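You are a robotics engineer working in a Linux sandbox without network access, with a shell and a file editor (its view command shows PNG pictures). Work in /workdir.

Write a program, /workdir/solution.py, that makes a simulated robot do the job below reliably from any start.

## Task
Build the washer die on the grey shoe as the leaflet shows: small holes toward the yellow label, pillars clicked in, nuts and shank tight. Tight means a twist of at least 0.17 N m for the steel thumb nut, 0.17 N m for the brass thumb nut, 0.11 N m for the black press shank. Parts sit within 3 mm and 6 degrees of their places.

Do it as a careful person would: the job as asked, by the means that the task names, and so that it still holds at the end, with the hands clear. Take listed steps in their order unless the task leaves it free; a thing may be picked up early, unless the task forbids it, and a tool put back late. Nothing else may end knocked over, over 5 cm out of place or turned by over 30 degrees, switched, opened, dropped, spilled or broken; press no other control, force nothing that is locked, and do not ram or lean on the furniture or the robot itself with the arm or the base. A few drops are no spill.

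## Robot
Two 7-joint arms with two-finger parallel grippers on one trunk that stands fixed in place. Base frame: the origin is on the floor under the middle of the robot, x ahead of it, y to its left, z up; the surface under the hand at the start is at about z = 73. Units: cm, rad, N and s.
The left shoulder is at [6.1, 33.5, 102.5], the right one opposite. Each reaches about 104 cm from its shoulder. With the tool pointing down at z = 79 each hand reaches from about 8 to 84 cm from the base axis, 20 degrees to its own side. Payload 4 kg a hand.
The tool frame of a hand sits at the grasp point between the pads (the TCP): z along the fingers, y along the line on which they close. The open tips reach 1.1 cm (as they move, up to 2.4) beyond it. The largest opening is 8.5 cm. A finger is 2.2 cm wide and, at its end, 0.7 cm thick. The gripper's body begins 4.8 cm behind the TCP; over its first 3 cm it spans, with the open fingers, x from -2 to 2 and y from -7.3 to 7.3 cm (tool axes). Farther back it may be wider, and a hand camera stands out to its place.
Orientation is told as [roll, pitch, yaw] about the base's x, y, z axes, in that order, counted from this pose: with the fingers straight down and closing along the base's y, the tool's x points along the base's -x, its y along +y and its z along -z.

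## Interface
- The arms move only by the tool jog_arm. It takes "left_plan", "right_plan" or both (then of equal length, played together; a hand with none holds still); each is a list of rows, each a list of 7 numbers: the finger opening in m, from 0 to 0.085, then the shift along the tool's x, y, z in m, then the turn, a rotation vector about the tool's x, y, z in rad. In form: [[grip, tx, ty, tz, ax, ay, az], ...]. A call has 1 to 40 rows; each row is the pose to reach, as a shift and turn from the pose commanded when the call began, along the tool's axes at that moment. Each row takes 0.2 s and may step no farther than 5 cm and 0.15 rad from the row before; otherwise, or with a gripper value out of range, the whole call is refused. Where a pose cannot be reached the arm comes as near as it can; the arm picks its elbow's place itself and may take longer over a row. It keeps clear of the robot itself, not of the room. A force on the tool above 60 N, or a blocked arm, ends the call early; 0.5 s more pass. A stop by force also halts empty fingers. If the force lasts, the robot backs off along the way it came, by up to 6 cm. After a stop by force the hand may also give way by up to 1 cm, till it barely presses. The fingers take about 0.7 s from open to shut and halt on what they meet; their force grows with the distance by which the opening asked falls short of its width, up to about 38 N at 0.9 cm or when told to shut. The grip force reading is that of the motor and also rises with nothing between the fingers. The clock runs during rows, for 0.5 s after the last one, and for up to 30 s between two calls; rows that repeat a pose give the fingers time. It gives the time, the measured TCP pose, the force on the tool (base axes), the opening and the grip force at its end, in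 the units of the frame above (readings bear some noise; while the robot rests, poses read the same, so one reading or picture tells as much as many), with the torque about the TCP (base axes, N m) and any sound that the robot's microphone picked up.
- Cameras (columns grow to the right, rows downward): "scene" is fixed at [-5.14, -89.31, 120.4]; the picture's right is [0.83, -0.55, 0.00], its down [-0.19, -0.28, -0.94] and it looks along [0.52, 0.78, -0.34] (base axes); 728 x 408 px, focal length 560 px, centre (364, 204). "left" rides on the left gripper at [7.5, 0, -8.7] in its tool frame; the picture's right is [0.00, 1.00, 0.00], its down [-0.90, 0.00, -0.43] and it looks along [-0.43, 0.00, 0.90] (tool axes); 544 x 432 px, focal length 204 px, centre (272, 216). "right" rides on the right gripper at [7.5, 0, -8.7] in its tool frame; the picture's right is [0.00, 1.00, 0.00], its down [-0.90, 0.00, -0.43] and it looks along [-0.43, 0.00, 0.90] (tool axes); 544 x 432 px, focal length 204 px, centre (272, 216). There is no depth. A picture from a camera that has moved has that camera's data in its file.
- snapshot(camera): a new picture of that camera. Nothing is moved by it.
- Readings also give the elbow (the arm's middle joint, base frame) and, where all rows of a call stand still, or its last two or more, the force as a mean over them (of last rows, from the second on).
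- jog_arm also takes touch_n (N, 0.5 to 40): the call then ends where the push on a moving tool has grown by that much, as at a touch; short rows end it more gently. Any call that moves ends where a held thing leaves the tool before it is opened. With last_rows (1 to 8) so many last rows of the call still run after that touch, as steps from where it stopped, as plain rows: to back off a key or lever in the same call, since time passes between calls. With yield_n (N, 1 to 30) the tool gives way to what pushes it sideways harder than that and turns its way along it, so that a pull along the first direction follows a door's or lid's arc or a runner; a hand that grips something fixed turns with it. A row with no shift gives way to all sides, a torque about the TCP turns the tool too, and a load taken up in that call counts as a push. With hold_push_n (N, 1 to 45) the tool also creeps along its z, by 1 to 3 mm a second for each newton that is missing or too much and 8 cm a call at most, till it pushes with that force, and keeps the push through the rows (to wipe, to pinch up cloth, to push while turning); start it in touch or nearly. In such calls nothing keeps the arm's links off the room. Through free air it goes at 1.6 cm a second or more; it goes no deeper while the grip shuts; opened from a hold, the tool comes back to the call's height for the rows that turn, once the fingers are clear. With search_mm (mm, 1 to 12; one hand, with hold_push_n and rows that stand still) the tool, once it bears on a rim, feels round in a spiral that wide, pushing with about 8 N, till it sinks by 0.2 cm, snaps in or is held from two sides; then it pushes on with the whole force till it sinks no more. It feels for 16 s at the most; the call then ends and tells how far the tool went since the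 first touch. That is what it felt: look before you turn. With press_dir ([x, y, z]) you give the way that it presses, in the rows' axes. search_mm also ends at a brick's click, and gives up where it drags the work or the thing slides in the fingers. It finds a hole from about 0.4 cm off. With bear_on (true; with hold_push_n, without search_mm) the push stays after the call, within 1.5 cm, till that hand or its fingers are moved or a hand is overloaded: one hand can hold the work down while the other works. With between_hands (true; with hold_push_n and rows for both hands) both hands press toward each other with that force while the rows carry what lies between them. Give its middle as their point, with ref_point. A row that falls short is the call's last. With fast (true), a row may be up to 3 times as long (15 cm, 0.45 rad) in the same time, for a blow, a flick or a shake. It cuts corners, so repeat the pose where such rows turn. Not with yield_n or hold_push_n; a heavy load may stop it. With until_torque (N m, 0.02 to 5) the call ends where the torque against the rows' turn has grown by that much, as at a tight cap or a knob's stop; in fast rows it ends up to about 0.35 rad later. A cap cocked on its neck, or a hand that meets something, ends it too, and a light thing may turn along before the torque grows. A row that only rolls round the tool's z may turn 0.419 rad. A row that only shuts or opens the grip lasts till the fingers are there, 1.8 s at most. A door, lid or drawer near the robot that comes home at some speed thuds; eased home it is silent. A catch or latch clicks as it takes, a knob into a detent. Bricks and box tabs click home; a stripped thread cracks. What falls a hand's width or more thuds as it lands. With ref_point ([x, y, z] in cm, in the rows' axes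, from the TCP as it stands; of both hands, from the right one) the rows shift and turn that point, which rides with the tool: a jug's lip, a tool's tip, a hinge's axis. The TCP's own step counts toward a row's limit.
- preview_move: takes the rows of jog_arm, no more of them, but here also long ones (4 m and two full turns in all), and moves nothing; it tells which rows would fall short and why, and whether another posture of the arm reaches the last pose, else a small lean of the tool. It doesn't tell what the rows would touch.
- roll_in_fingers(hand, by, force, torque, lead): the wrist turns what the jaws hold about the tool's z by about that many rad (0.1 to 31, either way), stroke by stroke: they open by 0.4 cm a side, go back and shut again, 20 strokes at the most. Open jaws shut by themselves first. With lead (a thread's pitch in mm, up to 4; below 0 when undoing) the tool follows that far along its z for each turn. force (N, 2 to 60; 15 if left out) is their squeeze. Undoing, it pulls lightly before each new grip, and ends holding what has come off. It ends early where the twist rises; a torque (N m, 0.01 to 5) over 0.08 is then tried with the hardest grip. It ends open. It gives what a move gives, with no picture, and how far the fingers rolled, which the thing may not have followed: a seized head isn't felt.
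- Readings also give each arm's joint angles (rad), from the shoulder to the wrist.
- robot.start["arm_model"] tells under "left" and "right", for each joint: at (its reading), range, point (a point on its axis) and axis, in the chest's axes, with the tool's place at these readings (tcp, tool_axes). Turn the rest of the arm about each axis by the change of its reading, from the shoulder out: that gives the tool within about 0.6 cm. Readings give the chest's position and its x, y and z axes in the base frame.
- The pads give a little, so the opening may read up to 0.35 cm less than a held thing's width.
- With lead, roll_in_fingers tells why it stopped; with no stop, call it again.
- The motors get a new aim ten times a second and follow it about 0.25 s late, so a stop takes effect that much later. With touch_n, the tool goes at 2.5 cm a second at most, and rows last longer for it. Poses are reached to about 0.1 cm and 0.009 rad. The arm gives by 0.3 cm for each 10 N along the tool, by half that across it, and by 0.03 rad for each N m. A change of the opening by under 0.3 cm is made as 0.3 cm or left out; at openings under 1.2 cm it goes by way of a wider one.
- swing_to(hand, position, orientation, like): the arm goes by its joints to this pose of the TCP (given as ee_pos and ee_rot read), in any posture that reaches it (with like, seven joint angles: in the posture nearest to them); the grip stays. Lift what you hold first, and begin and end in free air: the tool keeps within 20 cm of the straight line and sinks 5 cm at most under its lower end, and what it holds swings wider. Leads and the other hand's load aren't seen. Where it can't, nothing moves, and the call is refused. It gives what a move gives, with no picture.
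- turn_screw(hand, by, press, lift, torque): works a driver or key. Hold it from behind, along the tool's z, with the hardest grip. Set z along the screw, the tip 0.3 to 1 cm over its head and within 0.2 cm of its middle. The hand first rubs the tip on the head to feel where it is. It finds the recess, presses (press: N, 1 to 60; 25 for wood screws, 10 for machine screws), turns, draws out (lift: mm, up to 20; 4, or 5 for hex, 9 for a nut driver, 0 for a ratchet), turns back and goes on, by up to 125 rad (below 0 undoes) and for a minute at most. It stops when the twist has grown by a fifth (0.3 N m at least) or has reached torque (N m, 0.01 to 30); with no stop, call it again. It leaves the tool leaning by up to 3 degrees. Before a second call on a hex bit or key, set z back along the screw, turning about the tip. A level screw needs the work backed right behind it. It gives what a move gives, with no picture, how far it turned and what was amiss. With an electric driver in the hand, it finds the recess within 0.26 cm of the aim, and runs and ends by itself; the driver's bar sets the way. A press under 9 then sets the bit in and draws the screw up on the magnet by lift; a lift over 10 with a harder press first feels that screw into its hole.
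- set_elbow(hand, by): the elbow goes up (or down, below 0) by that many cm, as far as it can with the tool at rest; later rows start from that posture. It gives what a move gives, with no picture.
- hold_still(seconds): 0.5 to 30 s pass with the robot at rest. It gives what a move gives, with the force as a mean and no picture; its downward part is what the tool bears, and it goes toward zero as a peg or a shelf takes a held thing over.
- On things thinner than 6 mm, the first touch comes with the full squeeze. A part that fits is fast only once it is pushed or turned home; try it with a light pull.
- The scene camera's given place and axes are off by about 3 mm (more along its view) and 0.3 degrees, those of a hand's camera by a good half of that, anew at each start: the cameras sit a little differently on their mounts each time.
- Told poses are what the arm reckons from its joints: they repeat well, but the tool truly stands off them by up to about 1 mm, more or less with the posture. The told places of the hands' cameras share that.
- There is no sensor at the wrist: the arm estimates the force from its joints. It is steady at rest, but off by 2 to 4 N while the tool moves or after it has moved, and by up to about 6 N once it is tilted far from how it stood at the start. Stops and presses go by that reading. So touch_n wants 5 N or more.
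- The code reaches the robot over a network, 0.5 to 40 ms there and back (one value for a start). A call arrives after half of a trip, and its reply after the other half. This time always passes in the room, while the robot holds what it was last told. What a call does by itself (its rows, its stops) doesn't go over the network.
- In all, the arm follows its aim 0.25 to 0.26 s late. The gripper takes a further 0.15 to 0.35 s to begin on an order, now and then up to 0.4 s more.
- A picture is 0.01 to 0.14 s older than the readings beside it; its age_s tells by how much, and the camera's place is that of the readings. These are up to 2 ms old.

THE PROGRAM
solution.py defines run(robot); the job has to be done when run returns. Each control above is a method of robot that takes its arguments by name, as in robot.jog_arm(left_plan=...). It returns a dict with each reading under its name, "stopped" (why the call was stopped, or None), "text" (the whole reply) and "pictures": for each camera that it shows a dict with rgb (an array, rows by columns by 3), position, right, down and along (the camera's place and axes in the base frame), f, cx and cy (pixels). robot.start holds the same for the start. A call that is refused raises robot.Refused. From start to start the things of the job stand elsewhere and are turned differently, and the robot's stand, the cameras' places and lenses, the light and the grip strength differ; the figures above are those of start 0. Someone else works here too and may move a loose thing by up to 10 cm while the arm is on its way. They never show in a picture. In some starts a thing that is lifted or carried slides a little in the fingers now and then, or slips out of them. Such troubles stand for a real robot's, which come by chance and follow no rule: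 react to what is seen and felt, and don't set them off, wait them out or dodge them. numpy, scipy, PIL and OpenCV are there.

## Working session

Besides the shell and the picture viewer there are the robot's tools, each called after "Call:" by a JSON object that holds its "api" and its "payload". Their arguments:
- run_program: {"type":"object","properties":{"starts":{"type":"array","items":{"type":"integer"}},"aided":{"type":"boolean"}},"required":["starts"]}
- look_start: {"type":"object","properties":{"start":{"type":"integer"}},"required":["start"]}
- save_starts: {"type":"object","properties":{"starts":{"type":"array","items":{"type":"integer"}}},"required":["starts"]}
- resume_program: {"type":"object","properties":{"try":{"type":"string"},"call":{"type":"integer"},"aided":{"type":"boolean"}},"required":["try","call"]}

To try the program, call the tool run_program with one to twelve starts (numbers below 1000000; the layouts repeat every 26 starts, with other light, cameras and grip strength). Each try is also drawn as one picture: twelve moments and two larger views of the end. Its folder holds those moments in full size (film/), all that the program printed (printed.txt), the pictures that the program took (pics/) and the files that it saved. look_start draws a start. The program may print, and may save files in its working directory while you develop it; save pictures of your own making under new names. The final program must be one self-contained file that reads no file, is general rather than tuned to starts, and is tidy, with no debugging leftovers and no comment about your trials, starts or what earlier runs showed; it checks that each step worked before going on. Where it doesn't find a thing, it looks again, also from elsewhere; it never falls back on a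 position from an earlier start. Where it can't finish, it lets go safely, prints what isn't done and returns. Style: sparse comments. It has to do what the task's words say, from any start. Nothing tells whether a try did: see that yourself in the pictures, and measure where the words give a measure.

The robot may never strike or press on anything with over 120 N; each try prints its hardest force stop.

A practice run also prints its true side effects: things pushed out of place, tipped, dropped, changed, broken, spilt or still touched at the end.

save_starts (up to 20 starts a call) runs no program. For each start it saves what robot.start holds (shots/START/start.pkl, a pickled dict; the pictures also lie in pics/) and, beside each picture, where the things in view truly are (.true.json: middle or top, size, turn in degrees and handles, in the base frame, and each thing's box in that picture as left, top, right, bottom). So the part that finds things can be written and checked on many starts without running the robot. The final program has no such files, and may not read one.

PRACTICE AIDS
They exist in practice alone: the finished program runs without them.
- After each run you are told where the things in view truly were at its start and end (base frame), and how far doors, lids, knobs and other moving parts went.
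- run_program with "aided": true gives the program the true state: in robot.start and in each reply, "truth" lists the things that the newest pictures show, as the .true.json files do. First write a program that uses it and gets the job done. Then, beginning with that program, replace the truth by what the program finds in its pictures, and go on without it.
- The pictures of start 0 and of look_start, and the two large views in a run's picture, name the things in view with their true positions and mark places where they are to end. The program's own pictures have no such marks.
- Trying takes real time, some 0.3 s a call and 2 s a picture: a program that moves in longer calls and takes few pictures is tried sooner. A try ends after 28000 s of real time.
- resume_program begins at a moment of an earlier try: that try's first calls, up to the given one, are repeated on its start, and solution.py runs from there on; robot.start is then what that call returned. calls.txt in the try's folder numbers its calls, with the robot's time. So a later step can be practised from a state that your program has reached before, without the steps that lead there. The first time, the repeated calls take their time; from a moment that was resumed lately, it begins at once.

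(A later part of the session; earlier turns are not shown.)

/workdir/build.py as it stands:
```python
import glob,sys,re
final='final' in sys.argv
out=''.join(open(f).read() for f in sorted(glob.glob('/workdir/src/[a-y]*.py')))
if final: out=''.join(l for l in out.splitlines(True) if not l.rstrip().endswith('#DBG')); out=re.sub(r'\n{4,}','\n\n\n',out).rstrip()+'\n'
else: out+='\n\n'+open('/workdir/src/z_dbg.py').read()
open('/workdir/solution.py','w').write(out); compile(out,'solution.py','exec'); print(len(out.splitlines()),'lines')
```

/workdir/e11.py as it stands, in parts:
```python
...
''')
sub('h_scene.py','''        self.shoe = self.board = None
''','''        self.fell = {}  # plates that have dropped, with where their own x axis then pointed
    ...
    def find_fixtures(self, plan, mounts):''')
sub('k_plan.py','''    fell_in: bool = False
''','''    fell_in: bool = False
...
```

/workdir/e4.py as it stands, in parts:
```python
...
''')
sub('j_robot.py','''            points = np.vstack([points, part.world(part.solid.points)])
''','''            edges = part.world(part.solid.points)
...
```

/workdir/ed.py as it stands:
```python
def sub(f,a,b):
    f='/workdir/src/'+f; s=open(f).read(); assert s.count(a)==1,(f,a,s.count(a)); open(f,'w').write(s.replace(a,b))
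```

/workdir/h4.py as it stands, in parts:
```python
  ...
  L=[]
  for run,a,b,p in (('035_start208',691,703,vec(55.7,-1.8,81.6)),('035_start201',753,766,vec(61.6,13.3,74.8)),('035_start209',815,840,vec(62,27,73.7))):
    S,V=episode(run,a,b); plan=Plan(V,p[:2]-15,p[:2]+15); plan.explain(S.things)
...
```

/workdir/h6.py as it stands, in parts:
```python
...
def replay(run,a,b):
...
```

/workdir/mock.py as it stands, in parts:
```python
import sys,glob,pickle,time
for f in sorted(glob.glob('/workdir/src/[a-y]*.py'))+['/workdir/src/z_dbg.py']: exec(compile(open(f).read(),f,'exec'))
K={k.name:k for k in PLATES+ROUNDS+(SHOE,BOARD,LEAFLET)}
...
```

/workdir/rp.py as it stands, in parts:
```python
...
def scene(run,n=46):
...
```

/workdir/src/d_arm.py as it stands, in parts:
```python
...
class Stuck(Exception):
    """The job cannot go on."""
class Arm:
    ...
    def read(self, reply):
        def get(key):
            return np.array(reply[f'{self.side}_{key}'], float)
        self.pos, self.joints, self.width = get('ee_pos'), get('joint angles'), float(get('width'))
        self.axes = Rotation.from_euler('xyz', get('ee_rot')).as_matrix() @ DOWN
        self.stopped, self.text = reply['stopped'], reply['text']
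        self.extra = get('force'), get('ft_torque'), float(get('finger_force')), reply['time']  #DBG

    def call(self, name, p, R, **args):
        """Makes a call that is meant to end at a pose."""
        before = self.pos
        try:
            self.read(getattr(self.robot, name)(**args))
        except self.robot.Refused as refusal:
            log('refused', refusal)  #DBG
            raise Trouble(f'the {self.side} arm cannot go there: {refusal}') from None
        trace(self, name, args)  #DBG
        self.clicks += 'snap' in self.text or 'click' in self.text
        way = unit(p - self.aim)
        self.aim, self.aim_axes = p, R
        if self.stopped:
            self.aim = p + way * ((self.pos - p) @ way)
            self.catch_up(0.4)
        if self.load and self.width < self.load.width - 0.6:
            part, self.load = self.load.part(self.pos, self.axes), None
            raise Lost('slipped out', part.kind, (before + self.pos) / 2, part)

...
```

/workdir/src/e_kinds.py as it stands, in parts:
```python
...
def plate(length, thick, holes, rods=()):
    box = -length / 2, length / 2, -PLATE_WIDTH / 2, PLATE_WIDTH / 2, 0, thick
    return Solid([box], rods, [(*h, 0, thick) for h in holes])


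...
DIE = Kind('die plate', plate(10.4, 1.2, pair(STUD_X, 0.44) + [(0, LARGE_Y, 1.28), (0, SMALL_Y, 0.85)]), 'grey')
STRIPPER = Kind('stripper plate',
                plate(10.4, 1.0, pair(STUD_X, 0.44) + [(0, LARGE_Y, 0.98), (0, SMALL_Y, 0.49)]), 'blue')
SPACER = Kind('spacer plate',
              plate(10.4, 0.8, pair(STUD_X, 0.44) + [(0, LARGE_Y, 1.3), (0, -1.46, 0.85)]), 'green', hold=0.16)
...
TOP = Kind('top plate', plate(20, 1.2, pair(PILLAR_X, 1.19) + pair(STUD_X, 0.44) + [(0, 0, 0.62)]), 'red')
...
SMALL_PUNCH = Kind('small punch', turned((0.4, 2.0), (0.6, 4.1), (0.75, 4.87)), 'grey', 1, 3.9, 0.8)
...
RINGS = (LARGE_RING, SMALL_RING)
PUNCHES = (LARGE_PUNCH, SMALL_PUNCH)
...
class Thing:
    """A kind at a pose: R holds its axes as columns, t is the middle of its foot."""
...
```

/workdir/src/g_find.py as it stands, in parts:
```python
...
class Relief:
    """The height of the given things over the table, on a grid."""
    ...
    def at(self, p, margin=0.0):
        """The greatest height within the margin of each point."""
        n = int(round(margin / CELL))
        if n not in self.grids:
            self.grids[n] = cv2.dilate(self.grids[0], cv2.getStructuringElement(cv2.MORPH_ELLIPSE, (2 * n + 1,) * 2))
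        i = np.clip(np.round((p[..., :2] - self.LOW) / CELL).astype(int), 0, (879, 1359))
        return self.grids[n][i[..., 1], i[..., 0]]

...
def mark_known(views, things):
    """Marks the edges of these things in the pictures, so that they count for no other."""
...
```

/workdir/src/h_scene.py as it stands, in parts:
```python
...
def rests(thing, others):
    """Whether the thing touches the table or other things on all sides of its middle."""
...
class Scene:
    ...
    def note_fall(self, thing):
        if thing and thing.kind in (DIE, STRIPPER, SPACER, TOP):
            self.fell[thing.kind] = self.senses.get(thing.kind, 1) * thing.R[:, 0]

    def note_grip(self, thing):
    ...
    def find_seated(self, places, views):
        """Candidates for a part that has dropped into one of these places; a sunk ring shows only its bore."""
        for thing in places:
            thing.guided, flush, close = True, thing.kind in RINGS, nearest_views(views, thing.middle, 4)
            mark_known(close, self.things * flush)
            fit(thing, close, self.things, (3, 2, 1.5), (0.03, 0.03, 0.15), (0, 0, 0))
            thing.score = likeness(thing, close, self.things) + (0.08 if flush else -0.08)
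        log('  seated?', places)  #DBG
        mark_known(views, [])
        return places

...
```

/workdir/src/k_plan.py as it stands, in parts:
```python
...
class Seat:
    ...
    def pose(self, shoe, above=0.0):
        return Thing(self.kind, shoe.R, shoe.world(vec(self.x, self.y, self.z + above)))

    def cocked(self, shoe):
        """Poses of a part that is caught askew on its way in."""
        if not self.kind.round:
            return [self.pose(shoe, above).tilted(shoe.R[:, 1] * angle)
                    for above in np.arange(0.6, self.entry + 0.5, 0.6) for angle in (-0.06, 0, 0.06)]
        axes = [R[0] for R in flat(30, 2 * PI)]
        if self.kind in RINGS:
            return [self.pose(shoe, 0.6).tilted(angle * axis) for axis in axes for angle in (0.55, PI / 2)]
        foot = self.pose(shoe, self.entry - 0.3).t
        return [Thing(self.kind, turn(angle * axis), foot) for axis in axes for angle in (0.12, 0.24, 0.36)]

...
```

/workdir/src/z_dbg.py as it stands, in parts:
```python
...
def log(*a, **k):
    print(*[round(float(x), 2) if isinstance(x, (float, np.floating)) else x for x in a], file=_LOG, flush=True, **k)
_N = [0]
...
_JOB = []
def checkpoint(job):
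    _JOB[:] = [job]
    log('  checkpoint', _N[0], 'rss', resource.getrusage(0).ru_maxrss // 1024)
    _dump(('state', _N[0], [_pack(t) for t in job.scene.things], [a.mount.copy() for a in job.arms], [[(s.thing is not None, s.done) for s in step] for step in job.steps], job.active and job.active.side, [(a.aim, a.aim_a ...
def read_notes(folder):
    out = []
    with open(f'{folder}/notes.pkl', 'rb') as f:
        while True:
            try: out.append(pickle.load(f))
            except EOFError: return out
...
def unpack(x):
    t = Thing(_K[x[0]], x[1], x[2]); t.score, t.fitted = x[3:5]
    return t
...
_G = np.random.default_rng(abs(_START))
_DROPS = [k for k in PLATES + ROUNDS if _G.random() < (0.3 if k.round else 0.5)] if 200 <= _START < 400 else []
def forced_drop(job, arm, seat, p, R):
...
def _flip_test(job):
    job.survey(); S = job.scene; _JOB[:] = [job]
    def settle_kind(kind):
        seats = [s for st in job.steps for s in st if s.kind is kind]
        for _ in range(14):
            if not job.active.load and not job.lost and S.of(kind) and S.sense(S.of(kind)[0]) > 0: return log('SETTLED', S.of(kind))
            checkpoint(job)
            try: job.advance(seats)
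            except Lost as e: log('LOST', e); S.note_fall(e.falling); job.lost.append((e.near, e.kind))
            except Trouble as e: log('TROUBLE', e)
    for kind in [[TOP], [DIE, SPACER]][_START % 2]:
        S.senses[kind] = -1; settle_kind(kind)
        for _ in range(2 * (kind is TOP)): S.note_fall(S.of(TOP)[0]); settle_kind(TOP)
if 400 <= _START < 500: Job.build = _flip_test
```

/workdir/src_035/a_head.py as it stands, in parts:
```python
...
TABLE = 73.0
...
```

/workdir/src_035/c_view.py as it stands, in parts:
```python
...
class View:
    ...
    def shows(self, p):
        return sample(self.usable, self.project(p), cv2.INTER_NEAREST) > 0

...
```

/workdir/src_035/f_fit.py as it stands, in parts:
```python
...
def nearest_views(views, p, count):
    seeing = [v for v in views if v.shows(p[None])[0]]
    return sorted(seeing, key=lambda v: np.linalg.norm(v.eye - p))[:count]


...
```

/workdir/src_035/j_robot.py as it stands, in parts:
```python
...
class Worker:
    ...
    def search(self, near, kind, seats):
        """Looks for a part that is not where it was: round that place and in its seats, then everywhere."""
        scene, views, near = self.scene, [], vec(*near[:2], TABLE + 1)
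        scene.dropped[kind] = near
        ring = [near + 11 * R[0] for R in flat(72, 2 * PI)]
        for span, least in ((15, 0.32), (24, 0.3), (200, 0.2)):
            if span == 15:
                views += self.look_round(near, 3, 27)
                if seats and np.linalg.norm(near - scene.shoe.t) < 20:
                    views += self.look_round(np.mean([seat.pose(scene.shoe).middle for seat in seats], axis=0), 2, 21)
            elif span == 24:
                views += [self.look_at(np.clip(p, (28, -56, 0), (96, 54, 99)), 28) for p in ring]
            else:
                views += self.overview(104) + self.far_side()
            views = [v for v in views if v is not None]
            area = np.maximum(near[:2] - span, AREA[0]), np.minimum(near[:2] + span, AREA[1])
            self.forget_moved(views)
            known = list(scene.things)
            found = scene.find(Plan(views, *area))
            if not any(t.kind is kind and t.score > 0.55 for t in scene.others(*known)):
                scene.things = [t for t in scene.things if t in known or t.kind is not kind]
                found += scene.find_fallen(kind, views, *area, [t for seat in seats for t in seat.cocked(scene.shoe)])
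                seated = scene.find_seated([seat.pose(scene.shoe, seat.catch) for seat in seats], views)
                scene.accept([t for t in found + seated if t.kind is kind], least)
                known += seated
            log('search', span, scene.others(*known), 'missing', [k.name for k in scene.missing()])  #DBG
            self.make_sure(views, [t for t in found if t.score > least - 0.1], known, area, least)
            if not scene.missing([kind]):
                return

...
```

```bash
cd /workdir && cat > e12.py <<'EOF'
from ed import sub
sub('h_scene.py','''"""Candidates for a part that has dropped into one of these places; a sunk ring shows only its bore."""''','''"""Candidates for a part that has dropped into one of these places; of a sunk one little shows."""''')
sub('h_scene.py','''            thing.guided, flush, close = True, thing.kind in RINGS, nearest_views(views, thing.middle, 4)
            mark_known(close, self.things * flush)''','''            thing.guided, sunk, close = True, thing.kind in RINGS + PUNCHES, nearest_views(views, thing.middle, 4)
            mark_known(close, self.things * sunk)''')
sub('h_scene.py','0.08 if flush else','0.08 if sunk else')
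sub('k_plan.py','''    def cocked(self, shoe):''','''    def rests(self, shoe):
        """Poses of a part that has dropped straight in; a punch may stop on the stripper plate."""
        return [self.pose(shoe, above) for above in ((0, 0.45) if self.kind in PUNCHES else (self.catch,))]

    def cocked(self, shoe):''')
sub('j_robot.py','[seat.pose(scene.shoe, seat.catch) for seat in seats]','[t for seat in seats for t in seat.rests(scene.shoe)]')
EOF
python3 e12.py; cat g2.py; grep -lE "LOST the (die|stripper|spacer|top) plate slipped" runs/0[12]*/log.txt | tr '\n' ' '; for r in 020 024 025 029; do python3 g2.py $r 2>&1 | cut -c1-200; done
```

```text
import re,glob,sys
for d in sorted(glob.glob(f'/workdir/runs/{sys.argv[1]}_*')):
    try: T=open(d+'/log.txt').read().split('\n')
    except: continue
    sh=next((re.search(r'<shoe \[(.*?)\]',l).group(1).split() for l in T if '<shoe' in l),None)
    for i,l in enumerate(T):
        m=re.match(r'LOST the (\w+ plate) slipped',l)
        if m and sh:
            k=m.group(1); mv=next(x for x in T[i::-1] if x.startswith('MOVE')); f=next((x for x in T[i-4:i] if 'FORCED' in x),'')
            last=next(x for x in T[i::-1] if x.startswith('    #')); pos=re.search(r'\[(.*?)\] F',last).group(1).split()
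            s=next((x for x in T[i:] if x.startswith('search') and '<'+k in x or x.startswith('  sits '+k)),'')
            g=re.search('<'+k+r' \[(.*?)\] (tilt \d+ yaw \S+)',s)
            print(d.split('/')[-1].replace('start',''),k[:5],f[-4:] or 'nat','at',[round(float(a)-float(b),1) for a,b in zip(pos,sh[:2]+[73])],'->',g and ([round(float(a)-float(b),1) for a,b in zip(g.group(1).split(),sh[:2]+[73])],g.group(2)))
runs/010_start3/log.txt runs/014_start0/log.txt runs/014_start10/log.txt runs/014_start9/log.txt runs/015_start15/log.txt runs/015_start18/log.txt runs/015_start23/log.txt runs/020_start33/log.txt runs/020_start34/log.txt runs/020_start39/log.txt runs/024_start27/log.txt runs/024_start38/log.txt runs/025_start27/log.txt runs/029_start100/log.txt runs/029_start103/log.txt runs/029_start107/log.txt 020_33 strip nat at [-13.6, 35.4, 6.3] -> ([-13.6, 35.4, 0.5], 'tilt 0 yaw 84.0')
020_34 space nat at [-14.6, 5.2, 10.3] -> ([-14.3, 3.3, 0.4], 'tilt 0 yaw -8.5')
020_39 space nat at [-0.4, -0.8, 16.0] -> ([-7.3, 1.9, 2.6], 'tilt 25 yaw -172.4')
020_39 top p nat at [-19.6, 0.4, 16.0] -> ([-19.1, 0.4, 0.6], 'tilt 0 yaw 36.1')
024_27 die p nat at [12.4, 8.1, 10.3] -> ([12.5, 8.6, 0.6], 'tilt 0 yaw -6.5')
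024_27 strip nat at [-6.3, 17.2, 8.1] -> ([-7.4, 21.5, 0.5], 'tilt 0 yaw -76.9')
024_38 top p nat at [1.4, 24.2, 15.9] -> ([1.5, 24.4, 0.6], 'tilt 0 yaw 96.0')
025_27 strip nat at [-12.9, 30.8, 4.7] -> ([-13.0, 30.7, 0.5], 'tilt 0 yaw -71.0')
025_27 space nat at [-18.1, 2.4, 7.3] -> ([-18.3, 2.5, 0.4], 'tilt 0 yaw 51.4')
029_100 strip nat at [-5.8, 4.7, 9.9] -> ([-7.7, 3.6, 1.8], 'tilt 16 yaw 67.8')
029_100 punch nat at [-18.4, 23.1, 8.5] -> ([-18.5, 23.9, 2.1], 'tilt 0 yaw 158.0')
029_103 strip nat at [-14.5, 36.2, 4.7] -> ([-14.7, 36.5, 0.5], 'tilt 0 yaw 42.5')
029_103 punch nat at [13.9, 22.5, 4.9] -> ([14.0, 22.2, 2.1], 'tilt 0 yaw -89.7')
029_107 strip nat at [0.0, 0.1, 8.7] -> None
```

```bash
cd /workdir && cat > h8.py <<'EOF'
exec(open("g1.py").read().split("\nif __name__")[0])
import re
for run in sorted(r for r in os.listdir('runs') if r.startswith(tuple(sys.argv[1:]))):
    try: L=open(f'runs/{run}/log.txt').read().split('\n'); N=read_notes('runs/'+run)
    except Exception: continue
    for i,l in enumerate(L):
        if m:=re.match(r'LOST the ((die|stripper|spacer|top) plate) slipped',l):
            n=int(next(x for x in L[i:] if 'checkpoint' in x).split()[1]); f=any('FORCED' in x for x in L[i-4:i])
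            st=[x for x in N if x[0]=='state' and x[1]==n][0]; g=[x for x in N if x[0]=='grip' and x[1]<=n][-1]
            A=st[6][g[2]=='right']; h=unpack(g[6]); R=A[1]@g[4].T; t=Thing(h.kind,R@h.R,A[0]+R@(h.t-g[3]))
            rel=Relief([unpack(x) for x in st[2]]); nx=next((x for x in N if x[0]=='grip' and x[1]>n and x[6] and x[6][0]==m[1]),None)
            print(run[:3],run.split('t')[-1],m[1][:5],'F' if f else 'nat','h %.1f under %.1f %.1f'%(t.t[2]-73,rel.at(t.points,.5).max()-73,rel.at(t.points,2.5).max()-73),nx and 'dot %.2f moved %.1f'%(nx[6][1][:,0]@t.R[:,0],np.linalg.norm((nx[6][2]-t.t)[:2])))
EOF
python3 h8.py 015 020 024 025 029 035
```

```text
015 15 strip nat h 2.5 under 0.0 0.0 dot 1.00 moved 0.1
015 18 strip nat h 7.8 under 2.2 3.4 None
015 23 strip nat h 4.4 under 0.0 0.0 dot 1.00 moved 0.7
020 33 strip nat h 4.1 under 0.0 0.0 dot 1.00 moved 0.0
020 34 space nat h 7.8 under 0.0 0.0 dot 0.88 moved 1.9
020 39 space nat h 13.6 under 11.0 11.0 dot 0.71 moved 7.3
020 39 top p nat h 13.6 under 0.0 0.0 dot 1.00 moved 0.5
024 27 die p nat h 8.1 under 0.0 2.2 dot 1.00 moved 0.5
024 27 strip nat h 5.8 under 0.0 2.2 dot 1.00 moved 4.4
024 38 top p nat h 13.5 under 0.0 1.0 dot 1.00 moved 0.3
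025 27 strip nat h 2.5 under 0.0 0.0 dot 1.00 moved 0.1
025 27 space nat h 5.4 under 0.0 0.0 dot 1.00 moved 0.2
029 100 strip nat h 7.5 under 3.4 3.4 dot 0.87 moved 2.1
029 103 strip nat h 2.5 under 0.0 0.0 dot 1.00 moved 0.2
029 107 strip nat h 6.5 under 5.2 5.2 None
035 200 space F h 13.5 under 11.0 11.0 dot 1.00 moved 13.1
035 202 die p F h 7.8 under 5.2 5.2 dot 0.99 moved 11.2
035 202 strip F h 7.8 under 5.2 5.2 dot -0.99 moved 11.8
035 202 top p F h 13.5 under 11.0 11.0 dot -1.00 moved 12.1
035 203 strip F h 7.8 under 5.2 5.2 dot -0.94 moved 9.6
035 203 space nat h 5.0 under 0.0 0.0 dot 1.00 moved 0.8
035 203 top p F h 13.5 under 10.6 11.0 dot -1.00 moved 12.4
035 204 top p F h 13.5 under 11.0 11.0 dot -1.00 moved 20.4
035 205 strip F h 7.8 under 3.4 5.2 dot 0.99 moved 12.0
035 205 top p F h 13.5 under 11.0 11.0 dot 0.99 moved 12.3
035 206 strip F h 7.8 under 5.2 5.2 dot -0.98 moved 10.1
035 207 die p F h 7.8 under 5.2 5.2 dot 1.00 moved 10.3
035 207 strip F h 7.8 under 5.2 5.2 None
035 209 die p F h 7.8 under 5.2 5.2 dot 0.99 moved 10.6
035 209 top p F h 13.5 under 11.0 11.0 dot -1.00 moved 12.0
035 210 space F h 13.5 under 11.0 11.0 None
035 210 top p F h 13.5 under 11.0 11.0 dot 0.98 moved 11.2
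035 211 die p F h 7.8 under 5.2 5.2 dot -0.96 moved 11.5
035 211 strip F h 7.8 under 5.2 5.2 dot 1.00 moved 8.7
035 211 space F h 13.5 under 8.8 11.0 dot -0.99 moved 11.9
035 211 top p F h 13.5 under 11.0 11.0 dot -1.00 moved 12.1
```

```bash
cd /workdir && cat > e12.py <<'EOF'
from ed import sub
sub('h_scene.py','''        if thing and thing.kind in (DIE, STRIPPER, SPACER, TOP):
            self.fell[thing.kind] = self.senses.get(thing.kind, 1) * thing.R[:, 0]
''','''        """A plate may roll over, unless it drops flat on the bare table."""
        if thing and thing.kind in (DIE, STRIPPER, SPACER, TOP):
            if thing.tilt > 0.6 or Relief(self.things).at(thing.points, 1.0).max() > TABLE + 2:
                self.fell[thing.kind] = self.senses.get(thing.kind, 1) * thing.R[:, 0]
''')
sub('z_dbg.py','''(0.3 if k.round else 0.5)]''','''(0.4 if k in (DIE, STRIPPER, SPACER, TOP, SMALL_PUNCH) else 0.05)]''')
sub('z_dbg.py','''    _JOB[:] = [job]
    log('  checkpoint',''','''    _JOB[:] = [job]
    if _N[0] > 1650: raise Stuck('debug limit')
    log('  checkpoint',''')
EOF
python3 e12.py; sed -i "s/S.note_fall(S.of(TOP)\[0\])/S.fell[TOP] = UP/" src/z_dbg.py; (timeout 500 python3 mock.py 1 8 3 > o1.txt 2>&1 & timeout 500 python3 mock.py 10 2 11 > o2.txt 2>&1; wait); grep -hvE "MOVE" o1.txt o2.txt | cut -c1-150 | head -30; python3 - <<'EOF'
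import sys; sys.argv=['x']
exec(open("/workdir/h6.py").read().split("\nif __name__")[0])
log=lambda *a,**k:None
print(replay('035_start209',815,827)); print(replay('035_start201',905,913))
EOF
```

```text
START 1 <shoe [57.24  9.02 75.6 ] tilt 0 yaw -90.0 s 0.00> []
calls 527
START 8 <shoe [62.24 -0.97 75.6 ] tilt 0 yaw -90.0 s 0.00> []
calls 541
START 3 <shoe [57.17 -5.98 75.6 ] tilt 0 yaw -90.1 s 0.00> []
   !! joint/ reach right [ 41.73 -31.35  75.51] [-1.22  1.18 -0.73  2.29 -1.23  0.19  3.08]
   !! joint/ reach right [ 41.73 -31.35  75.51] [-1.22  1.18 -0.73  2.29 -1.23  0.19  3.08]
calls 505
START 10 <shoe [62.24  9.04 75.6 ] tilt 0 yaw -90.0 s 0.00> []
calls 560
START 2 <shoe [57.25 13.91 75.6 ] tilt 0 yaw -90.0 s 0.00> ['brass thumb nut']
   STUCK the brass thumb nut was not found
calls 469
START 11 <shoe [57.22  4.03 75.6 ] tilt 0 yaw -89.9 s 0.00> []
calls 492
([<small punch [55.91  8.99 79.82] tilt 0 yaw -89.9 s 0.36>], [<small punch [55.92  8.98 79.49] tilt 0 yaw -89.9 s 0.30>, <small punch [55.91  8.99 79.82] tilt 0 yaw -89.9 s 0.36>])
([<small punch [61.74 13.29 74.81] tilt 117 yaw 173.9 s 0.60>], [<small punch [65.8  14.09 79.28] tilt 0 yaw -89.9 s 0.03>, <small punch [65.81 14.07 79.77] tilt 0 yaw -89.9 s 0.06>])
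```

```bash
cd /workdir && python3 build.py && rm -rf src_037 && cp -r src src_037; df -h /workdir | tail -1
```

```text
2557 lines
/dev/vda        252G  7.6G   74G  10% /
```

Call:
{"api": "run_program", "payload": {"starts": [212,213,214,215,216,217,218,219,220,221]}}

```text
start 212: the program ran to its end; ended at 2787 s after 1059 calls; force stops 0; side effects: none; picture: runs/037_start212/film.png
truly, at the start (base frame, cm): steel die plate middle [39.9, 10.3, 73.6], turned -54.0 degrees; small die ring middle [86.4, -39.3, 73.6], turned 96.0 degrees; large die ring middle [78.9, -17.0, 73.6], turned 122.0 degrees; blue stripper plate middle [46.9, 30.2, 73.5], turned -145.0 degrees; long punch plate middle [75.0, 20.6, 75.1], turned -92.0 degrees; green spacer plate middle [51.9, 2.8, 73.4], turned -126.0 degrees; red top plate middle [63.8, 23.3, 73.6], turned -98.0 degrees; small round punch middle [37.3, -29.7, 75.4], turned -38.0 degrees; large round punch middle [43.2, -49.7, 75.4], turned -92.0 degrees; yellow die spring middle [52.7, -22.7, 75.0], turned 85.0 degrees; brass guide bush middle [54.5, -15.8, 75.0], turned -167.0 degrees; yellow die spring middle [73.3, -6.0, 75.0], turned 14.0 degrees; brass guide bush middle [44.4, -36.4, 75.0], turned 165.0 degrees; steel thumb nut middle [83.9, -52.4, 73.7], turned 29.0 degrees; brass thumb nut middle [48.0, -7.4, 73.7], turned -52.0 degrees; guide pillar middle [75.0, -25.0, 78.9], turned -90.0 degrees
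truly, at the end (base frame, cm): long punch plate middle [62.2, -6.0, 81.9], turned -90.0 degrees; green spacer plate middle [62.3, -5.9, 81.4], turned -90.0 degrees; red top plate middle [62.2, -6.0, 82.4], turned -90.0 degrees; brass guide bush middle [62.2, -14.0, 81.2], turned 88.0 degrees; brass thumb nut middle [62.2, -2.0, 83.7], turned 110.0 degrees; guide pillar middle [62.2, -14.0, 78.6], turned -45.0 degrees; black press shank middle [62.2, -6.0, 84.6], turned -83.0 degrees; die parts board middle [66.2, -35.5, 74.4], turned -90.0 degrees
The die is built.

start 213: the program ran to its end; ended at 4008 s after 1667 calls; force stops 0; side effects: none; picture: runs/037_start213/film.png
truly, at the start (base frame, cm): steel die plate middle [43.6, 32.1, 73.6], turned 100.0 degrees; small die ring middle [62.7, -14.1, 74.5], turned -68.0 degrees; large die ring middle [37.0, -7.9, 73.6], turned 126.0 degrees; blue stripper plate middle [39.5, 51.6, 73.5], turned -5.0 degrees; long punch plate middle [69.2, 32.5, 75.1], turned 99.0 degrees; green spacer plate middle [41.9, 13.8, 73.4], turned 166.0 degrees; red top plate middle [58.4, 42.9, 73.6], turned 75.0 degrees; small round punch middle [53.3, -11.7, 76.3], turned 160.0 degrees; large round punch middle [50.9, -29.0, 76.3], turned -12.0 degrees; yellow die spring middle [43.9, -23.4, 75.0], turned -173.0 degrees; brass guide bush middle [68.9, 4.5, 75.0], turned -74.0 degrees; yellow die spring middle [46.4, -18.0, 74.2], turned 97.0 degrees; brass guide bush middle [80.5, -18.8, 75.0], turned -54.0 degrees; steel thumb nut middle [43.0, -2.9, 73.7], turned 3.0 degrees; brass thumb nut middle [41.5, 2.5, 73.7], turned -63.0 degrees; guide pillar middle [70.0, -10.0, 78.9], turned -90.0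 degrees
truly, at the end (base frame, cm): steel die plate middle [57.2, 9.0, 75.8], turned -90.0 degrees; blue stripper plate middle [57.2, 9.0, 76.9], turned -90.0 degrees; long punch plate middle [57.3, 9.0, 81.9], turned -90.0 degrees; green spacer plate middle [57.2, 9.0, 81.4], turned -89.0 degrees; red top plate middle [34.0, 20.0, 73.6], turned 0.0 degrees; small round punch middle [55.8, 9.0, 79.3], turned 1.0 degrees; large round punch middle [58.1, 9.0, 79.3], turned 4.0 degrees; yellow die spring middle [57.2, 1.0, 77.2], turned -77.0 degrees; brass guide bush middle [57.2, 1.0, 81.2], turned -104.0 degrees; yellow die spring middle [57.2, 16.9, 77.2], turned 74.0 degrees; brass guide bush middle [57.2, 17.0, 81.2], turned 7.0 degrees; steel thumb nut middle [57.2, 5.0, 78.1], turned 30.0 degrees; brass thumb nut middle [40.5, 2.4, 73.7], turned -65.0 degrees; guide pillar middle [57.2, 17.0, 78.6], turned -150.0 degrees; brass thumb nut middle [47.8, -34.1, 73.7], turned 34.0 degrees; guide pillar middle [57.2, 1.0, 78.6], turned -120.0 degrees
Stopped: debug limit
Not done: top plate, brass thumb nut, brass thumb nut, press shank

start 214: the program ran to its end; ended at 2795 s after 1018 calls; force stops 0; side effects: none; picture: runs/037_start214/film.png
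truly, at the start (base frame, cm): steel die plate middle [36.2, 1.4, 73.6], turned -142.0 degrees; small die ring middle [51.8, -19.0, 73.6], turned 123.0 degrees; large die ring middle [49.7, -33.6, 74.2], turned 54.0 degrees; blue stripper plate middle [46.9, 30.9, 73.5], turned 113.0 degrees; long punch plate middle [70.4, 11.7, 75.1], turned -90.0 degrees; green spacer plate middle [69.1, -9.4, 73.4], turned -35.0 degrees; red top plate middle [61.5, 23.1, 73.6], turned -101.0 degrees; small round punch middle [70.0, -17.5, 75.4], turned -2.0 degrees; large round punch middle [64.0, -13.6, 75.4], turned -127.0 degrees; yellow die spring middle [64.0, 4.2, 75.0], turned 108.0 degrees; brass guide bush middle [45.8, -3.6, 75.0], turned -125.0 degrees; yellow die spring middle [53.6, -38.1, 75.9], turned -101.0 degrees; brass guide bush middle [65.9, -26.1, 75.9], turned -159.0 degrees; steel thumb nut middle [68.2, -57.2, 73.7], turned -64.0 degrees; brass thumb nut middle [78.6, -46.2, 73.7], turned -169.0 degrees; guide pillar middle [70.0, -25.0, 78.9], turned -90.0 degrees
truly, at the end (base frame, cm): steel die plate middle [57.2, -5.9, 75.8], turned -90.0 degrees; blue stripper plate middle [57.2, -5.9, 76.9], turned -90.0 degrees; long punch plate middle [57.2, -5.9, 81.9], turned -90.0 degrees; green spacer plate middle [57.2, -5.9, 81.4], turned -90.0 degrees; red top plate middle [57.1, -5.9, 82.4], turned 90.0 degrees; small round punch middle [55.7, -6.0, 79.3], turned 86.0 degrees; large round punch middle [58.0, -6.0, 79.3], turned -34.0 degrees; yellow die spring middle [57.2, -14.0, 77.2], turned 167.0 degrees; brass guide bush middle [57.2, 2.0, 81.2], turned 115.0 degrees; yellow die spring middle [57.2, 2.0, 77.2], turned -11.0 degrees; brass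 guide bush middle [57.2, -14.0, 81.2], turned 111.0 degrees; steel thumb nut middle [57.2, -10.0, 78.1], turned -92.0 degrees; brass thumb nut middle [57.2, -1.9, 83.7], turned 16.0 degrees; guide pillar middle [57.2, 2.0, 78.6], turned 30.0 degrees; steel thumb nut middle [57.2, -2.0, 78.1], turned -65.0 degrees; brass thumb nut middle [57.1, -9.9, 83.7], turned 60.0 degrees
The die is built.

start 215: the program ran to its end; ended at 2478 s after 901 calls; force stops 0; side effects: none; picture: runs/037_start215/film.png
truly, at the start (base frame, cm): steel die plate middle [53.3, 30.0, 73.6], turned -95.0 degrees; small die ring middle [80.7, 11.2, 73.6], turned 80.0 degrees; large die ring middle [63.3, -3.3, 74.2], turned 71.0 degrees; blue stripper plate middle [48.5, 44.4, 73.5], turned 85.0 degrees; long punch plate middle [75.7, 37.3, 75.1], turned -96.0 degrees; green spacer plate middle [74.0, 15.0, 73.4], turned 73.0 degrees; red top plate middle [63.6, 37.3, 73.6], turned -98.0 degrees; small round punch middle [39.8, -22.8, 75.4], turned 177.0 degrees; large round punch middle [81.1, -21.4, 75.4], turned 32.0 degrees; yellow die spring middle [88.8, -22.4, 75.0], turned -172.0 degrees; brass guide bush middle [71.3, -37.1, 75.0], turned 144.0 degrees; yellow die spring middle [50.5, 12.3, 75.0], turned -6.0 degrees; brass guide bush middle [35.0, -13.9, 75.0], turned 154.0 degrees; steel thumb nut middle [37.9, 0.2, 73.7], turned 160.0 degrees; brass thumb nut middle [52.5, -6.8, 73.7], turned -56.0 degrees; guide pillar middle [75.0, -10.0, 78.9], turned -90.0 degrees
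truly, at the end (base frame, cm): steel die plate middle [62.2, 9.0, 75.8], turned -90.0 degrees; blue stripper plate middle [62.2, 9.0, 76.9], turned -90.0 degrees; long punch plate middle [62.2, 8.9, 81.9], turned -90.0 degrees; green spacer plate middle [62.2, 8.9, 81.4], turned -90.0 degrees; red top plate middle [62.2, 8.9, 82.4], turned 90.0 degrees; yellow die spring middle [62.2, 1.0, 77.2], turned -126.0 degrees; brass guide bush middle [62.2, 1.0, 81.2], turned 40.0 degrees; yellow die spring middle [62.2, 17.0, 77.2], turned -34.0 degrees; brass guide bush middle [62.2, 17.0, 81.2], turned -162.0 degrees; brass thumb nut middle [62.2, 4.9, 83.7], turned -128.0 degrees; guide pillar middle [62.2, 17.0, 78.6], turned -76.0 degrees; brass thumb nut middle [62.2, 12.9, 83.7], turned 55.0 degrees; guide pillar middle [62.2, 1.0, 78.6], turned -60.0 degrees; black press shank middle [62.2, 8.9, 84.6], turned 152.0 degrees; orange washer pack middle [52.0, -68.5, 74.8], turned 0.0 degrees; green anchor pack middle [46.0, -76.5, 74.8], turned 3.0 degrees
The die is built.

start 216: the program ran to its end; ended at 2560 s after 961 calls; force stops 0; side effects: none; picture: runs/037_start216/film.png
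truly, at the start (base frame, cm): steel die plate middle [46.0, -2.3, 73.6], turned -173.0 degrees; small die ring middle [83.8, -42.8, 73.6], turned -132.0 degrees; large die ring middle [95.5, -34.1, 73.6], turned -118.0 degrees; blue stripper plate middle [52.8, 26.9, 73.5], turned 149.0 degrees; long punch plate middle [76.4, 24.7, 75.1], turned -90.0 degrees; green spacer plate middle [49.2, 14.8, 73.4], turned 94.0 degrees; red top plate middle [68.1, 25.8, 73.6], turned -88.0 degrees; small round punch middle [56.0, 2.6, 75.4], turned 12.0 degrees; large round punch middle [88.0, -32.2, 75.4], turned 9.0 degrees; yellow die spring middle [72.1, -5.5, 75.0], turned -27.0 degrees; brass guide bush middle [68.3, -48.4, 75.0], turned -2.0 degrees; yellow die spring middle [73.5, -12.6, 75.0], turned -140.0 degrees; brass guide bush middle [74.4, -46.1, 75.0], turned 179.0 degrees; steel thumb nut middle [61.5, -30.5, 74.6], turned 125.0 degrees; brass thumb nut middle [61.8, -53.1, 73.7], turned 26.0 degrees; guide pillar middle [75.0, -20.0, 78.9], turned -90.0 degrees
truly, at the end (base frame, cm): steel die plate middle [62.2, -1.0, 75.8], turned -90.0 degrees; blue stripper plate middle [62.2, -1.0, 76.9], turned -90.0 degrees; long punch plate middle [62.3, -0.9, 81.9], turned -90.0 degrees; green spacer plate middle [62.3, -0.9, 81.4], turned -90.0 degrees; red top plate middle [62.2, -0.9, 82.4], turned 90.0 degrees; large round punch middle [63.1, -1.0, 79.3], turned 158.0 degrees; yellow die spring middle [62.2, 7.1, 77.2], turned 4.0 degrees; brass guide bush middle [62.2, -9.0, 81.2], turned 178.0 degrees; yellow die spring middle [62.2, -9.0, 77.2], turned -111.0 degrees; brass guide bush middle [62.2, 7.1, 81.2], turned -16.0 degrees; steel thumb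 nut middle [62.2, 3.0, 78.1], turned 59.0 degrees; brass thumb nut middle [62.2, -4.9, 83.7], turned 42.0 degrees; guide pillar middle [62.2, 7.0, 78.6], turned -59.0 degrees; steel thumb nut middle [62.2, -5.0, 78.1], turned -129.0 degrees; brass thumb nut middle [62.3, 3.1, 83.7], turned 39.0 degrees; guide pillar middle [62.2, -9.0, 78.6], turned 0.0 degrees
The die is built.

start 217: the program ran to its end; ended at 3208 s after 1181 calls; force stops 0; side effects: none; picture: runs/037_start217/film.png
truly, at the start (base frame, cm): steel die plate middle [41.7, 5.7, 73.6], turned 80.0 degrees; small die ring middle [66.0, -34.7, 74.5], turned 18.0 degrees; large die ring middle [66.2, -2.4, 73.6], turned -30.0 degrees; blue stripper plate middle [39.5, 24.4, 73.5], turned 108.0 degrees; long punch plate middle [68.1, 28.1, 75.1], turned -84.0 degrees; green spacer plate middle [69.4, 10.6, 73.4], turned -81.0 degrees; red top plate middle [50.1, 45.2, 73.6], turned 22.0 degrees; small round punch middle [70.7, -3.9, 75.4], turned -135.0 degrees; large round punch middle [54.6, -38.4, 76.3], turned -52.0 degrees; yellow die spring middle [68.0, 10.7, 75.8], turned -121.0 degrees; brass guide bush middle [41.7, -25.5, 75.0], turned 119.0 degrees; yellow die spring middle [65.6, -8.6, 75.0], turned -53.0 degrees; brass guide bush middle [78.9, -15.3, 75.0], turned -87.0 degrees; steel thumb nut middle [52.9, -15.2, 74.6], turned -55.0 degrees; brass thumb nut middle [72.7, -8.4, 73.7], turned -153.0 degrees; guide pillar middle [70.0, -15.0, 78.9], turned -90.0 degrees
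truly, at the end (base frame, cm): steel die plate middle [57.2, 4.0, 75.8], turned -90.0 degrees; blue stripper plate middle [57.2, 4.0, 76.9], turned -90.0 degrees; long punch plate middle [57.2, 4.1, 81.9], turned -90.0 degrees; green spacer plate middle [57.2, 4.0, 81.4], turned -90.0 degrees; red top plate middle [57.1, 4.1, 82.4], turned 90.0 degrees; small round punch middle [55.8, 4.1, 79.3], turned -64.0 degrees; large round punch middle [58.1, 4.1, 79.3], turned 10.0 degrees; yellow die spring middle [57.3, 12.0, 77.2], turned 59.0 degrees; brass guide bush middle [57.2, -4.0, 81.2], turned 115.0 degrees; yellow die spring middle [57.2, -3.9, 77.2], turned 170.0 degrees; steel thumb nut middle [57.2, 0.0, 78.1], turned -117.0 degrees; brass thumb nut middle [57.2, 8.1, 83.7], turned -33.0 degrees; guide pillar middle [57.2, 12.0, 78.6], turned -90.0 degrees; steel thumb nut middle [57.2, 8.0, 78.1], turned -127.0 degrees; brass thumb nut middle [57.2, 0.1, 83.7], turned 133.0 degrees; guide pillar middle [57.2, -4.0, 78.6], turned -105.0 degrees
The die is built.

start 218: the program ran to its end; ended at 2923 s after 1157 calls; force stops 0; side effects: none; picture: runs/037_start218/film.png
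truly, at the start (base frame, cm): steel die plate middle [48.9, 14.2, 73.6], turned 149.0 degrees; small die ring middle [50.0, -4.1, 73.6], turned 58.0 degrees; large die ring middle [62.7, -28.6, 74.5], turned -126.0 degrees; blue stripper plate middle [58.7, 45.0, 73.5], turned -38.0 degrees; long punch plate middle [74.0, 37.5, 75.1], turned -99.0 degrees; green spacer plate middle [74.3, 21.0, 73.4], turned 2.0 degrees; red top plate middle [55.6, 31.9, 73.6], turned -19.0 degrees; small round punch middle [56.5, 6.6, 75.4], turned -50.0 degrees; large round punch middle [38.5, -14.0, 75.4], turned -55.0 degrees; yellow die spring middle [70.6, 1.5, 75.0], turned -23.0 degrees; brass guide bush middle [40.9, -24.4, 75.0], turned 138.0 degrees; yellow die spring middle [57.2, -4.3, 74.3], turned 180.0 degrees; brass guide bush middle [48.4, -39.7, 75.0], turned -49.0 degrees; steel thumb nut middle [89.5, -12.6, 73.7], turned -133.0 degrees; brass thumb nut middle [62.7, -11.3, 74.6], turned 109.0 degrees; guide pillar middle [75.0, -10.0, 78.9], turned -90.0 degrees
truly, at the end (base frame, cm): steel die plate middle [62.2, 9.0, 75.8], turned -90.0 degrees; blue stripper plate middle [62.2, 9.0, 76.9], turned -90.0 degrees; long punch plate middle [62.2, 8.9, 81.9], turned -90.0 degrees; green spacer plate middle [62.3, 8.9, 81.4], turned -90.0 degrees; red top plate middle [62.3, 8.9, 82.4], turned 90.0 degrees; yellow die spring middle [62.3, 1.0, 77.2], turned -68.0 degrees; brass guide bush middle [62.2, 1.0, 81.2], turned 93.0 degrees; brass guide bush middle [62.2, 17.0, 81.2], turned -165.0 degrees; brass thumb nut middle [62.2, 4.9, 83.7], turned -20.0 degrees; guide pillar middle [62.2, 17.0, 78.6], turned -75.0 degrees; brass thumb nut middle [62.3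, 12.9, 83.7], turned 30.0 degrees; guide pillar middle [62.2, 1.0, 78.6], turned -60.0 degrees; black press shank middle [62.3, 8.9, 84.6], turned 135.0 degrees; orange washer pack middle [52.0, -68.5, 74.8], turned 0.0 degrees; green anchor pack middle [46.0, -76.5, 74.8], turned 3.0 degrees
The die is built.

start 219: the program ran to its end; ended at 1460 s after 580 calls; force stops 0; side effects: none; picture: runs/037_start219/film.png
truly, at the start (base frame, cm): steel die plate middle [38.2, 8.1, 73.6], turned -61.0 degrees; small die ring middle [56.8, -43.0, 73.6], turned 58.0 degrees; large die ring middle [82.4, -17.0, 73.6], turned 114.0 degrees; blue stripper plate middle [47.5, 34.9, 73.5], turned -43.0 degrees; long punch plate middle [68.7, 33.5, 75.1], turned 90.0 degrees; green spacer plate middle [68.5, 8.6, 73.4], turned 114.0 degrees; red top plate middle [61.6, 30.2, 73.6], turned -90.0 degrees; small round punch middle [68.2, -46.4, 75.4], turned -150.0 degrees; large round punch middle [39.2, -29.1, 75.4], turned -41.0 degrees; yellow die spring middle [47.4, 10.6, 75.0], turned -172.0 degrees; brass guide bush middle [75.5, -12.4, 75.0], turned 9.0 degrees; yellow die spring middle [59.1, -21.2, 75.9], turned -169.0 degrees; brass guide bush middle [75.3, -25.5, 75.0], turned -155.0 degrees; steel thumb nut middle [46.8, 0.2, 73.7], turned 128.0 degrees; brass thumb nut middle [54.7, -33.0, 74.6], turned 69.0 degrees; guide pillar middle [70.0, -15.0, 78.9], turned -90.0 degrees
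truly, at the end (base frame, cm): steel die plate middle [57.2, 4.0, 75.8], turned -90.0 degrees; small die ring middle [55.9, 4.0, 76.0], turned -179.0 degrees; large die ring middle [58.2, 4.0, 75.8], turned -129.0 degrees; blue stripper plate middle [47.5, 34.9, 73.5], turned -43.0 degrees; long punch plate middle [68.7, 33.5, 75.1], turned 90.0 degrees; green spacer plate middle [68.5, 8.6, 73.4], turned 114.0 degrees; red top plate middle [61.6, 30.2, 73.6], turned -90.0 degrees; small round punch middle [68.2, -46.4, 75.4], turned -150.0 degrees; large round punch middle [39.2, -29.1, 75.4], turned -41.0 degrees; yellow die spring middle [49.9, 20.3, 75.0], turned -173.0 degrees; brass guide bush middle [75.5, -12.4, 75.0], turned 9.0 degrees; yellow die spring middle [59.1, -21.2, 75.9], turned -169.0 degrees; brass guide bush middle [75.3, -25.5, 75.0], turned -155.0 degrees; steel thumb nut middle [46.8, 0.1, 73.7], turned 127.0 degrees; brass thumb nut middle [54.7, -33.0, 74.6], turned 69.0 degrees; guide pillar middle [70.0, -15.0, 78.9], turned -90.0 degrees
Stopped: the small die ring was not found
Not done: small die ring, stripper plate, steel thumb nut, steel thumb nut, guide pillar, guide pillar, die spring, die spring, guide bush, guide bush, punch plate, large punch, small punch, spacer plate, top plate, brass thumb nut, brass thumb nut, press shank

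start 220: the program ran to its end; ended at 3446 s after 1364 calls; force stops 0; side effects: none; picture: runs/037_start220/film.png
truly, at the start (base frame, cm): steel die plate middle [66.1, 7.4, 73.6], turned 104.0 degrees; small die ring middle [70.2, -47.4, 73.6], turned 130.0 degrees; large die ring middle [69.6, -7.0, 73.6], turned 55.0 degrees; blue stripper plate middle [51.0, 42.6, 73.5], turned -133.0 degrees; long punch plate middle [69.8, 24.9, 75.1], turned -94.0 degrees; green spacer plate middle [42.7, 14.6, 73.4], turned -55.0 degrees; red top plate middle [58.6, 24.8, 73.6], turned -95.0 degrees; small round punch middle [46.3, -0.3, 75.4], turned 0.0 degrees; large round punch middle [59.5, -31.3, 76.3], turned 0.0 degrees; yellow die spring middle [50.6, -49.3, 75.0], turned 11.0 degrees; brass guide bush middle [48.3, -30.3, 75.0], turned 108.0 degrees; yellow die spring middle [44.5, -6.8, 75.0], turned 49.0 degrees; brass guide bush middle [36.4, -30.6, 75.0], turned 137.0 degrees; steel thumb nut middle [87.2, -24.9, 73.7], turned -101.0 degrees; brass thumb nut middle [40.1, -16.4, 73.7], turned -16.0 degrees; guide pillar middle [70.0, -20.0, 78.9], turned -90.0 degrees
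truly, at the end (base frame, cm): steel die plate middle [57.2, -0.9, 75.8], turned -90.0 degrees; blue stripper plate middle [57.2, -1.0, 76.9], turned -90.0 degrees; long punch plate middle [57.2, -0.9, 81.9], turned -90.0 degrees; green spacer plate middle [42.7, 14.6, 73.4], turned -55.0 degrees; red top plate middle [58.6, 24.8, 73.6], turned -95.0 degrees; yellow die spring middle [57.2, 7.0, 77.2], turned -48.0 degrees; brass guide bush middle [57.2, 7.0, 81.2], turned 169.0 degrees; yellow die spring middle [57.2, -8.9, 77.2], turned -135.0 degrees; brass guide bush middle [57.2, -9.0, 81.2], turned -164.0 degrees; brass thumb nut middle [40.1, -16.4, 73.7], turned -16.0 degrees; brass thumb nut middle [62.0, -39.1, 74.6], turned 4.0 degrees; black press shank middle [77.1, -44.3, 74.2], turned 134.0 degrees; medium anchor nut middle [57.5, 67.4, 74.5], turned -90.0 degrees; die parts board middle [61.2, -30.5, 74.4], turned -90.0 degrees; orange washer pack middle [47.0, -78.5, 74.8], turned 0.0 degrees; large anchor nut middle [57.5, 74.0, 74.7], turned -90.0 degrees
Stopped: the small punch was not found
Not done: small punch, spacer plate, top plate, brass thumb nut, brass thumb nut, press shank

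start 221: the program ran to its end; ended at 2832 s after 1071 calls; force stops 0; side effects: none; picture: runs/037_start221/film.png
truly, at the start (base frame, cm): steel die plate middle [46.6, 17.1, 73.6], turned 103.0 degrees; small die ring middle [44.4, 6.4, 73.6], turned 135.0 degrees; large die ring middle [47.3, -6.5, 73.6], turned 177.0 degrees; blue stripper plate middle [46.7, 37.8, 73.5], turned 121.0 degrees; long punch plate middle [77.4, 40.2, 75.1], turned 0.0 degrees; green spacer plate middle [69.3, 9.7, 73.4], turned 98.0 degrees; red top plate middle [59.3, 39.2, 73.6], turned -105.0 degrees; small round punch middle [45.7, -21.1, 75.4], turned -19.0 degrees; large round punch middle [85.2, -13.7, 75.4], turned 40.0 degrees; yellow die spring middle [71.2, 14.2, 75.8], turned -98.0 degrees; brass guide bush middle [63.2, 8.6, 75.0], turned 15.0 degrees; yellow die spring middle [57.7, -5.0, 75.0], turned -27.0 degrees; brass guide bush middle [40.4, 1.8, 75.0], turned 177.0 degrees; steel thumb nut middle [44.0, -13.7, 73.7], turned 158.0 degrees; brass thumb nut middle [58.8, -17.4, 74.6], turned -15.0 degrees; guide pillar middle [71.3, -12.1, 78.9], turned -91.0 degrees
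truly, at the end (base frame, cm): steel die plate middle [57.2, 9.0, 75.8], turned -89.0 degrees; blue stripper plate middle [57.2, 9.0, 76.9], turned -90.0 degrees; long punch plate middle [57.2, 8.9, 81.9], turned -90.0 degrees; green spacer plate middle [57.2, 9.0, 81.4], turned -90.0 degrees; red top plate middle [57.2, 8.9, 82.4], turned -90.0 degrees; small round punch middle [55.8, 8.9, 79.3], turned 93.0 degrees; large round punch middle [58.1, 9.0, 79.3], turned 114.0 degrees; yellow die spring middle [57.3, 17.0, 77.2], turned -39.0 degrees; brass guide bush middle [57.2, 17.0, 81.2], turned 105.0 degrees; yellow die spring middle [57.2, 1.0, 77.2], turned -178.0 degrees; steel thumb nut middle [57.2, 13.0, 78.1], turned 100.0 degrees; brass thumb nut middle [57.2, 4.9, 83.7], turned -149.0 degrees; guide pillar middle [57.2, 17.0, 78.6], turned -151.0 degrees; steel thumb nut middle [57.2, 5.0, 78.1], turned 40.0 degrees; brass thumb nut middle [57.2, 12.9, 83.7], turned 80.0 degrees; guide pillar middle [57.2, 1.0, 78.6], turned 44.0 degrees
The die is built.
```

```bash
cd /workdir; for s in 212 213 214 215 216 217 218 219 220 221; do echo "$s: $(grep -E "^(FORCED|LOST|TROUBLE)|handover|thread\?" runs/037_start$s/log.txt | sed 's/FORCED DROP/F/;s/LOST the/L/;s/TROUBLE the/T/;s/ slipped out//;s/handover.*/HAND/' | cut -c1-48 | uniq -c | sed 's/^ *1 //;s/^ *//' | tr '\n' ';' | cut -c1-900)"; done; python3 h8.py 037
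```

```text
212: F stripper plate 3.72;L stripper plate;HAND;F top plate 2.55;L top plate;L top plate could not be reached;thread? 0.28 -0.02;HAND;
213: L steel thumb nut;2 L die spring;F small punch 4.03;L small punch;2 L small punch seems out of reach;2 L small punch was not between the fingers;F top plate 4.17;L top plate;2 L press shank;
214: F die plate 3.33;L die plate;F steel thumb nut 1.79;L steel thumb nut;L die spring is not where it was;F spacer plate 3.62;L spacer plate;HAND;L press shank;
215: F stripper plate 3.65;L stripper plate;HAND;F small punch 0.43;L small punch;
216: L steel thumb nut was not between the fingers;F spacer plate 2.72;L spacer plate;F brass thumb nut 2.22;L brass thumb nut;
217: F guide pillar 16.37;L guide pillar;F die spring 0.48;L die spring;L punch plate;L small punch is not where it was;L small punch was not between the fingers;L small punch;L top plate;F top plate 1.0;L top plate;thread? 0.48 0.47;
218: T small die ring did not go in;F small punch 0.77;L small punch;F top plate 3.43;L top plate;thread? 0.42 -0.03;HAND;
219: F small die ring 1.08;L small die ring;L small die ring was not between the fingers;L small die ring could not be reached;
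220: F stripper plate 3.94;L stripper plate;HAND;L steel thumb nut;3 L small punch was not between the fingers;
221: F stripper plate 2.69;L stripper plate;L stripper plate was not between the fingers;HAND;F small punch 0.73;L small punch;L small punch is not where it was;F top plate 1.86;L top plate;thread? 0.5 0.02;HAND;
037 212 strip F h 7.8 under 5.2 5.2 dot -0.98 moved 10.4
037 212 top p F h 13.5 under 11.0 11.0 dot -0.98 moved 12.5
037 213 top p F h 13.5 under 11.0 11.0 dot -1.00 moved 11.8
037 214 die p F h 7.8 under 5.2 5.2 dot 1.00 moved 3.0
037 214 space F h 13.5 under 11.0 11.0 dot -0.86 moved 14.7
037 215 strip F h 7.8 under 5.2 5.2 dot -1.00 moved 11.4
037 216 space F h 13.5 under 11.0 11.0 dot 1.00 moved 11.4
037 217 top p nat h 2.5 under 0.0 0.0 dot 1.00 moved 0.0
037 217 top p F h 13.5 under 11.0 11.0 dot -1.00 moved 13.7
037 218 top p F h 13.5 under 11.0 11.0 dot -0.93 moved 17.9
037 220 strip F h 7.8 under 5.2 5.2 dot -0.97 moved 11.1
037 221 strip F h 7.8 under 5.2 5.2 dot -0.99 moved 14.2
037 221 top p F h 13.5 under 11.0 11.0 dot -1.00 moved 13.6
```

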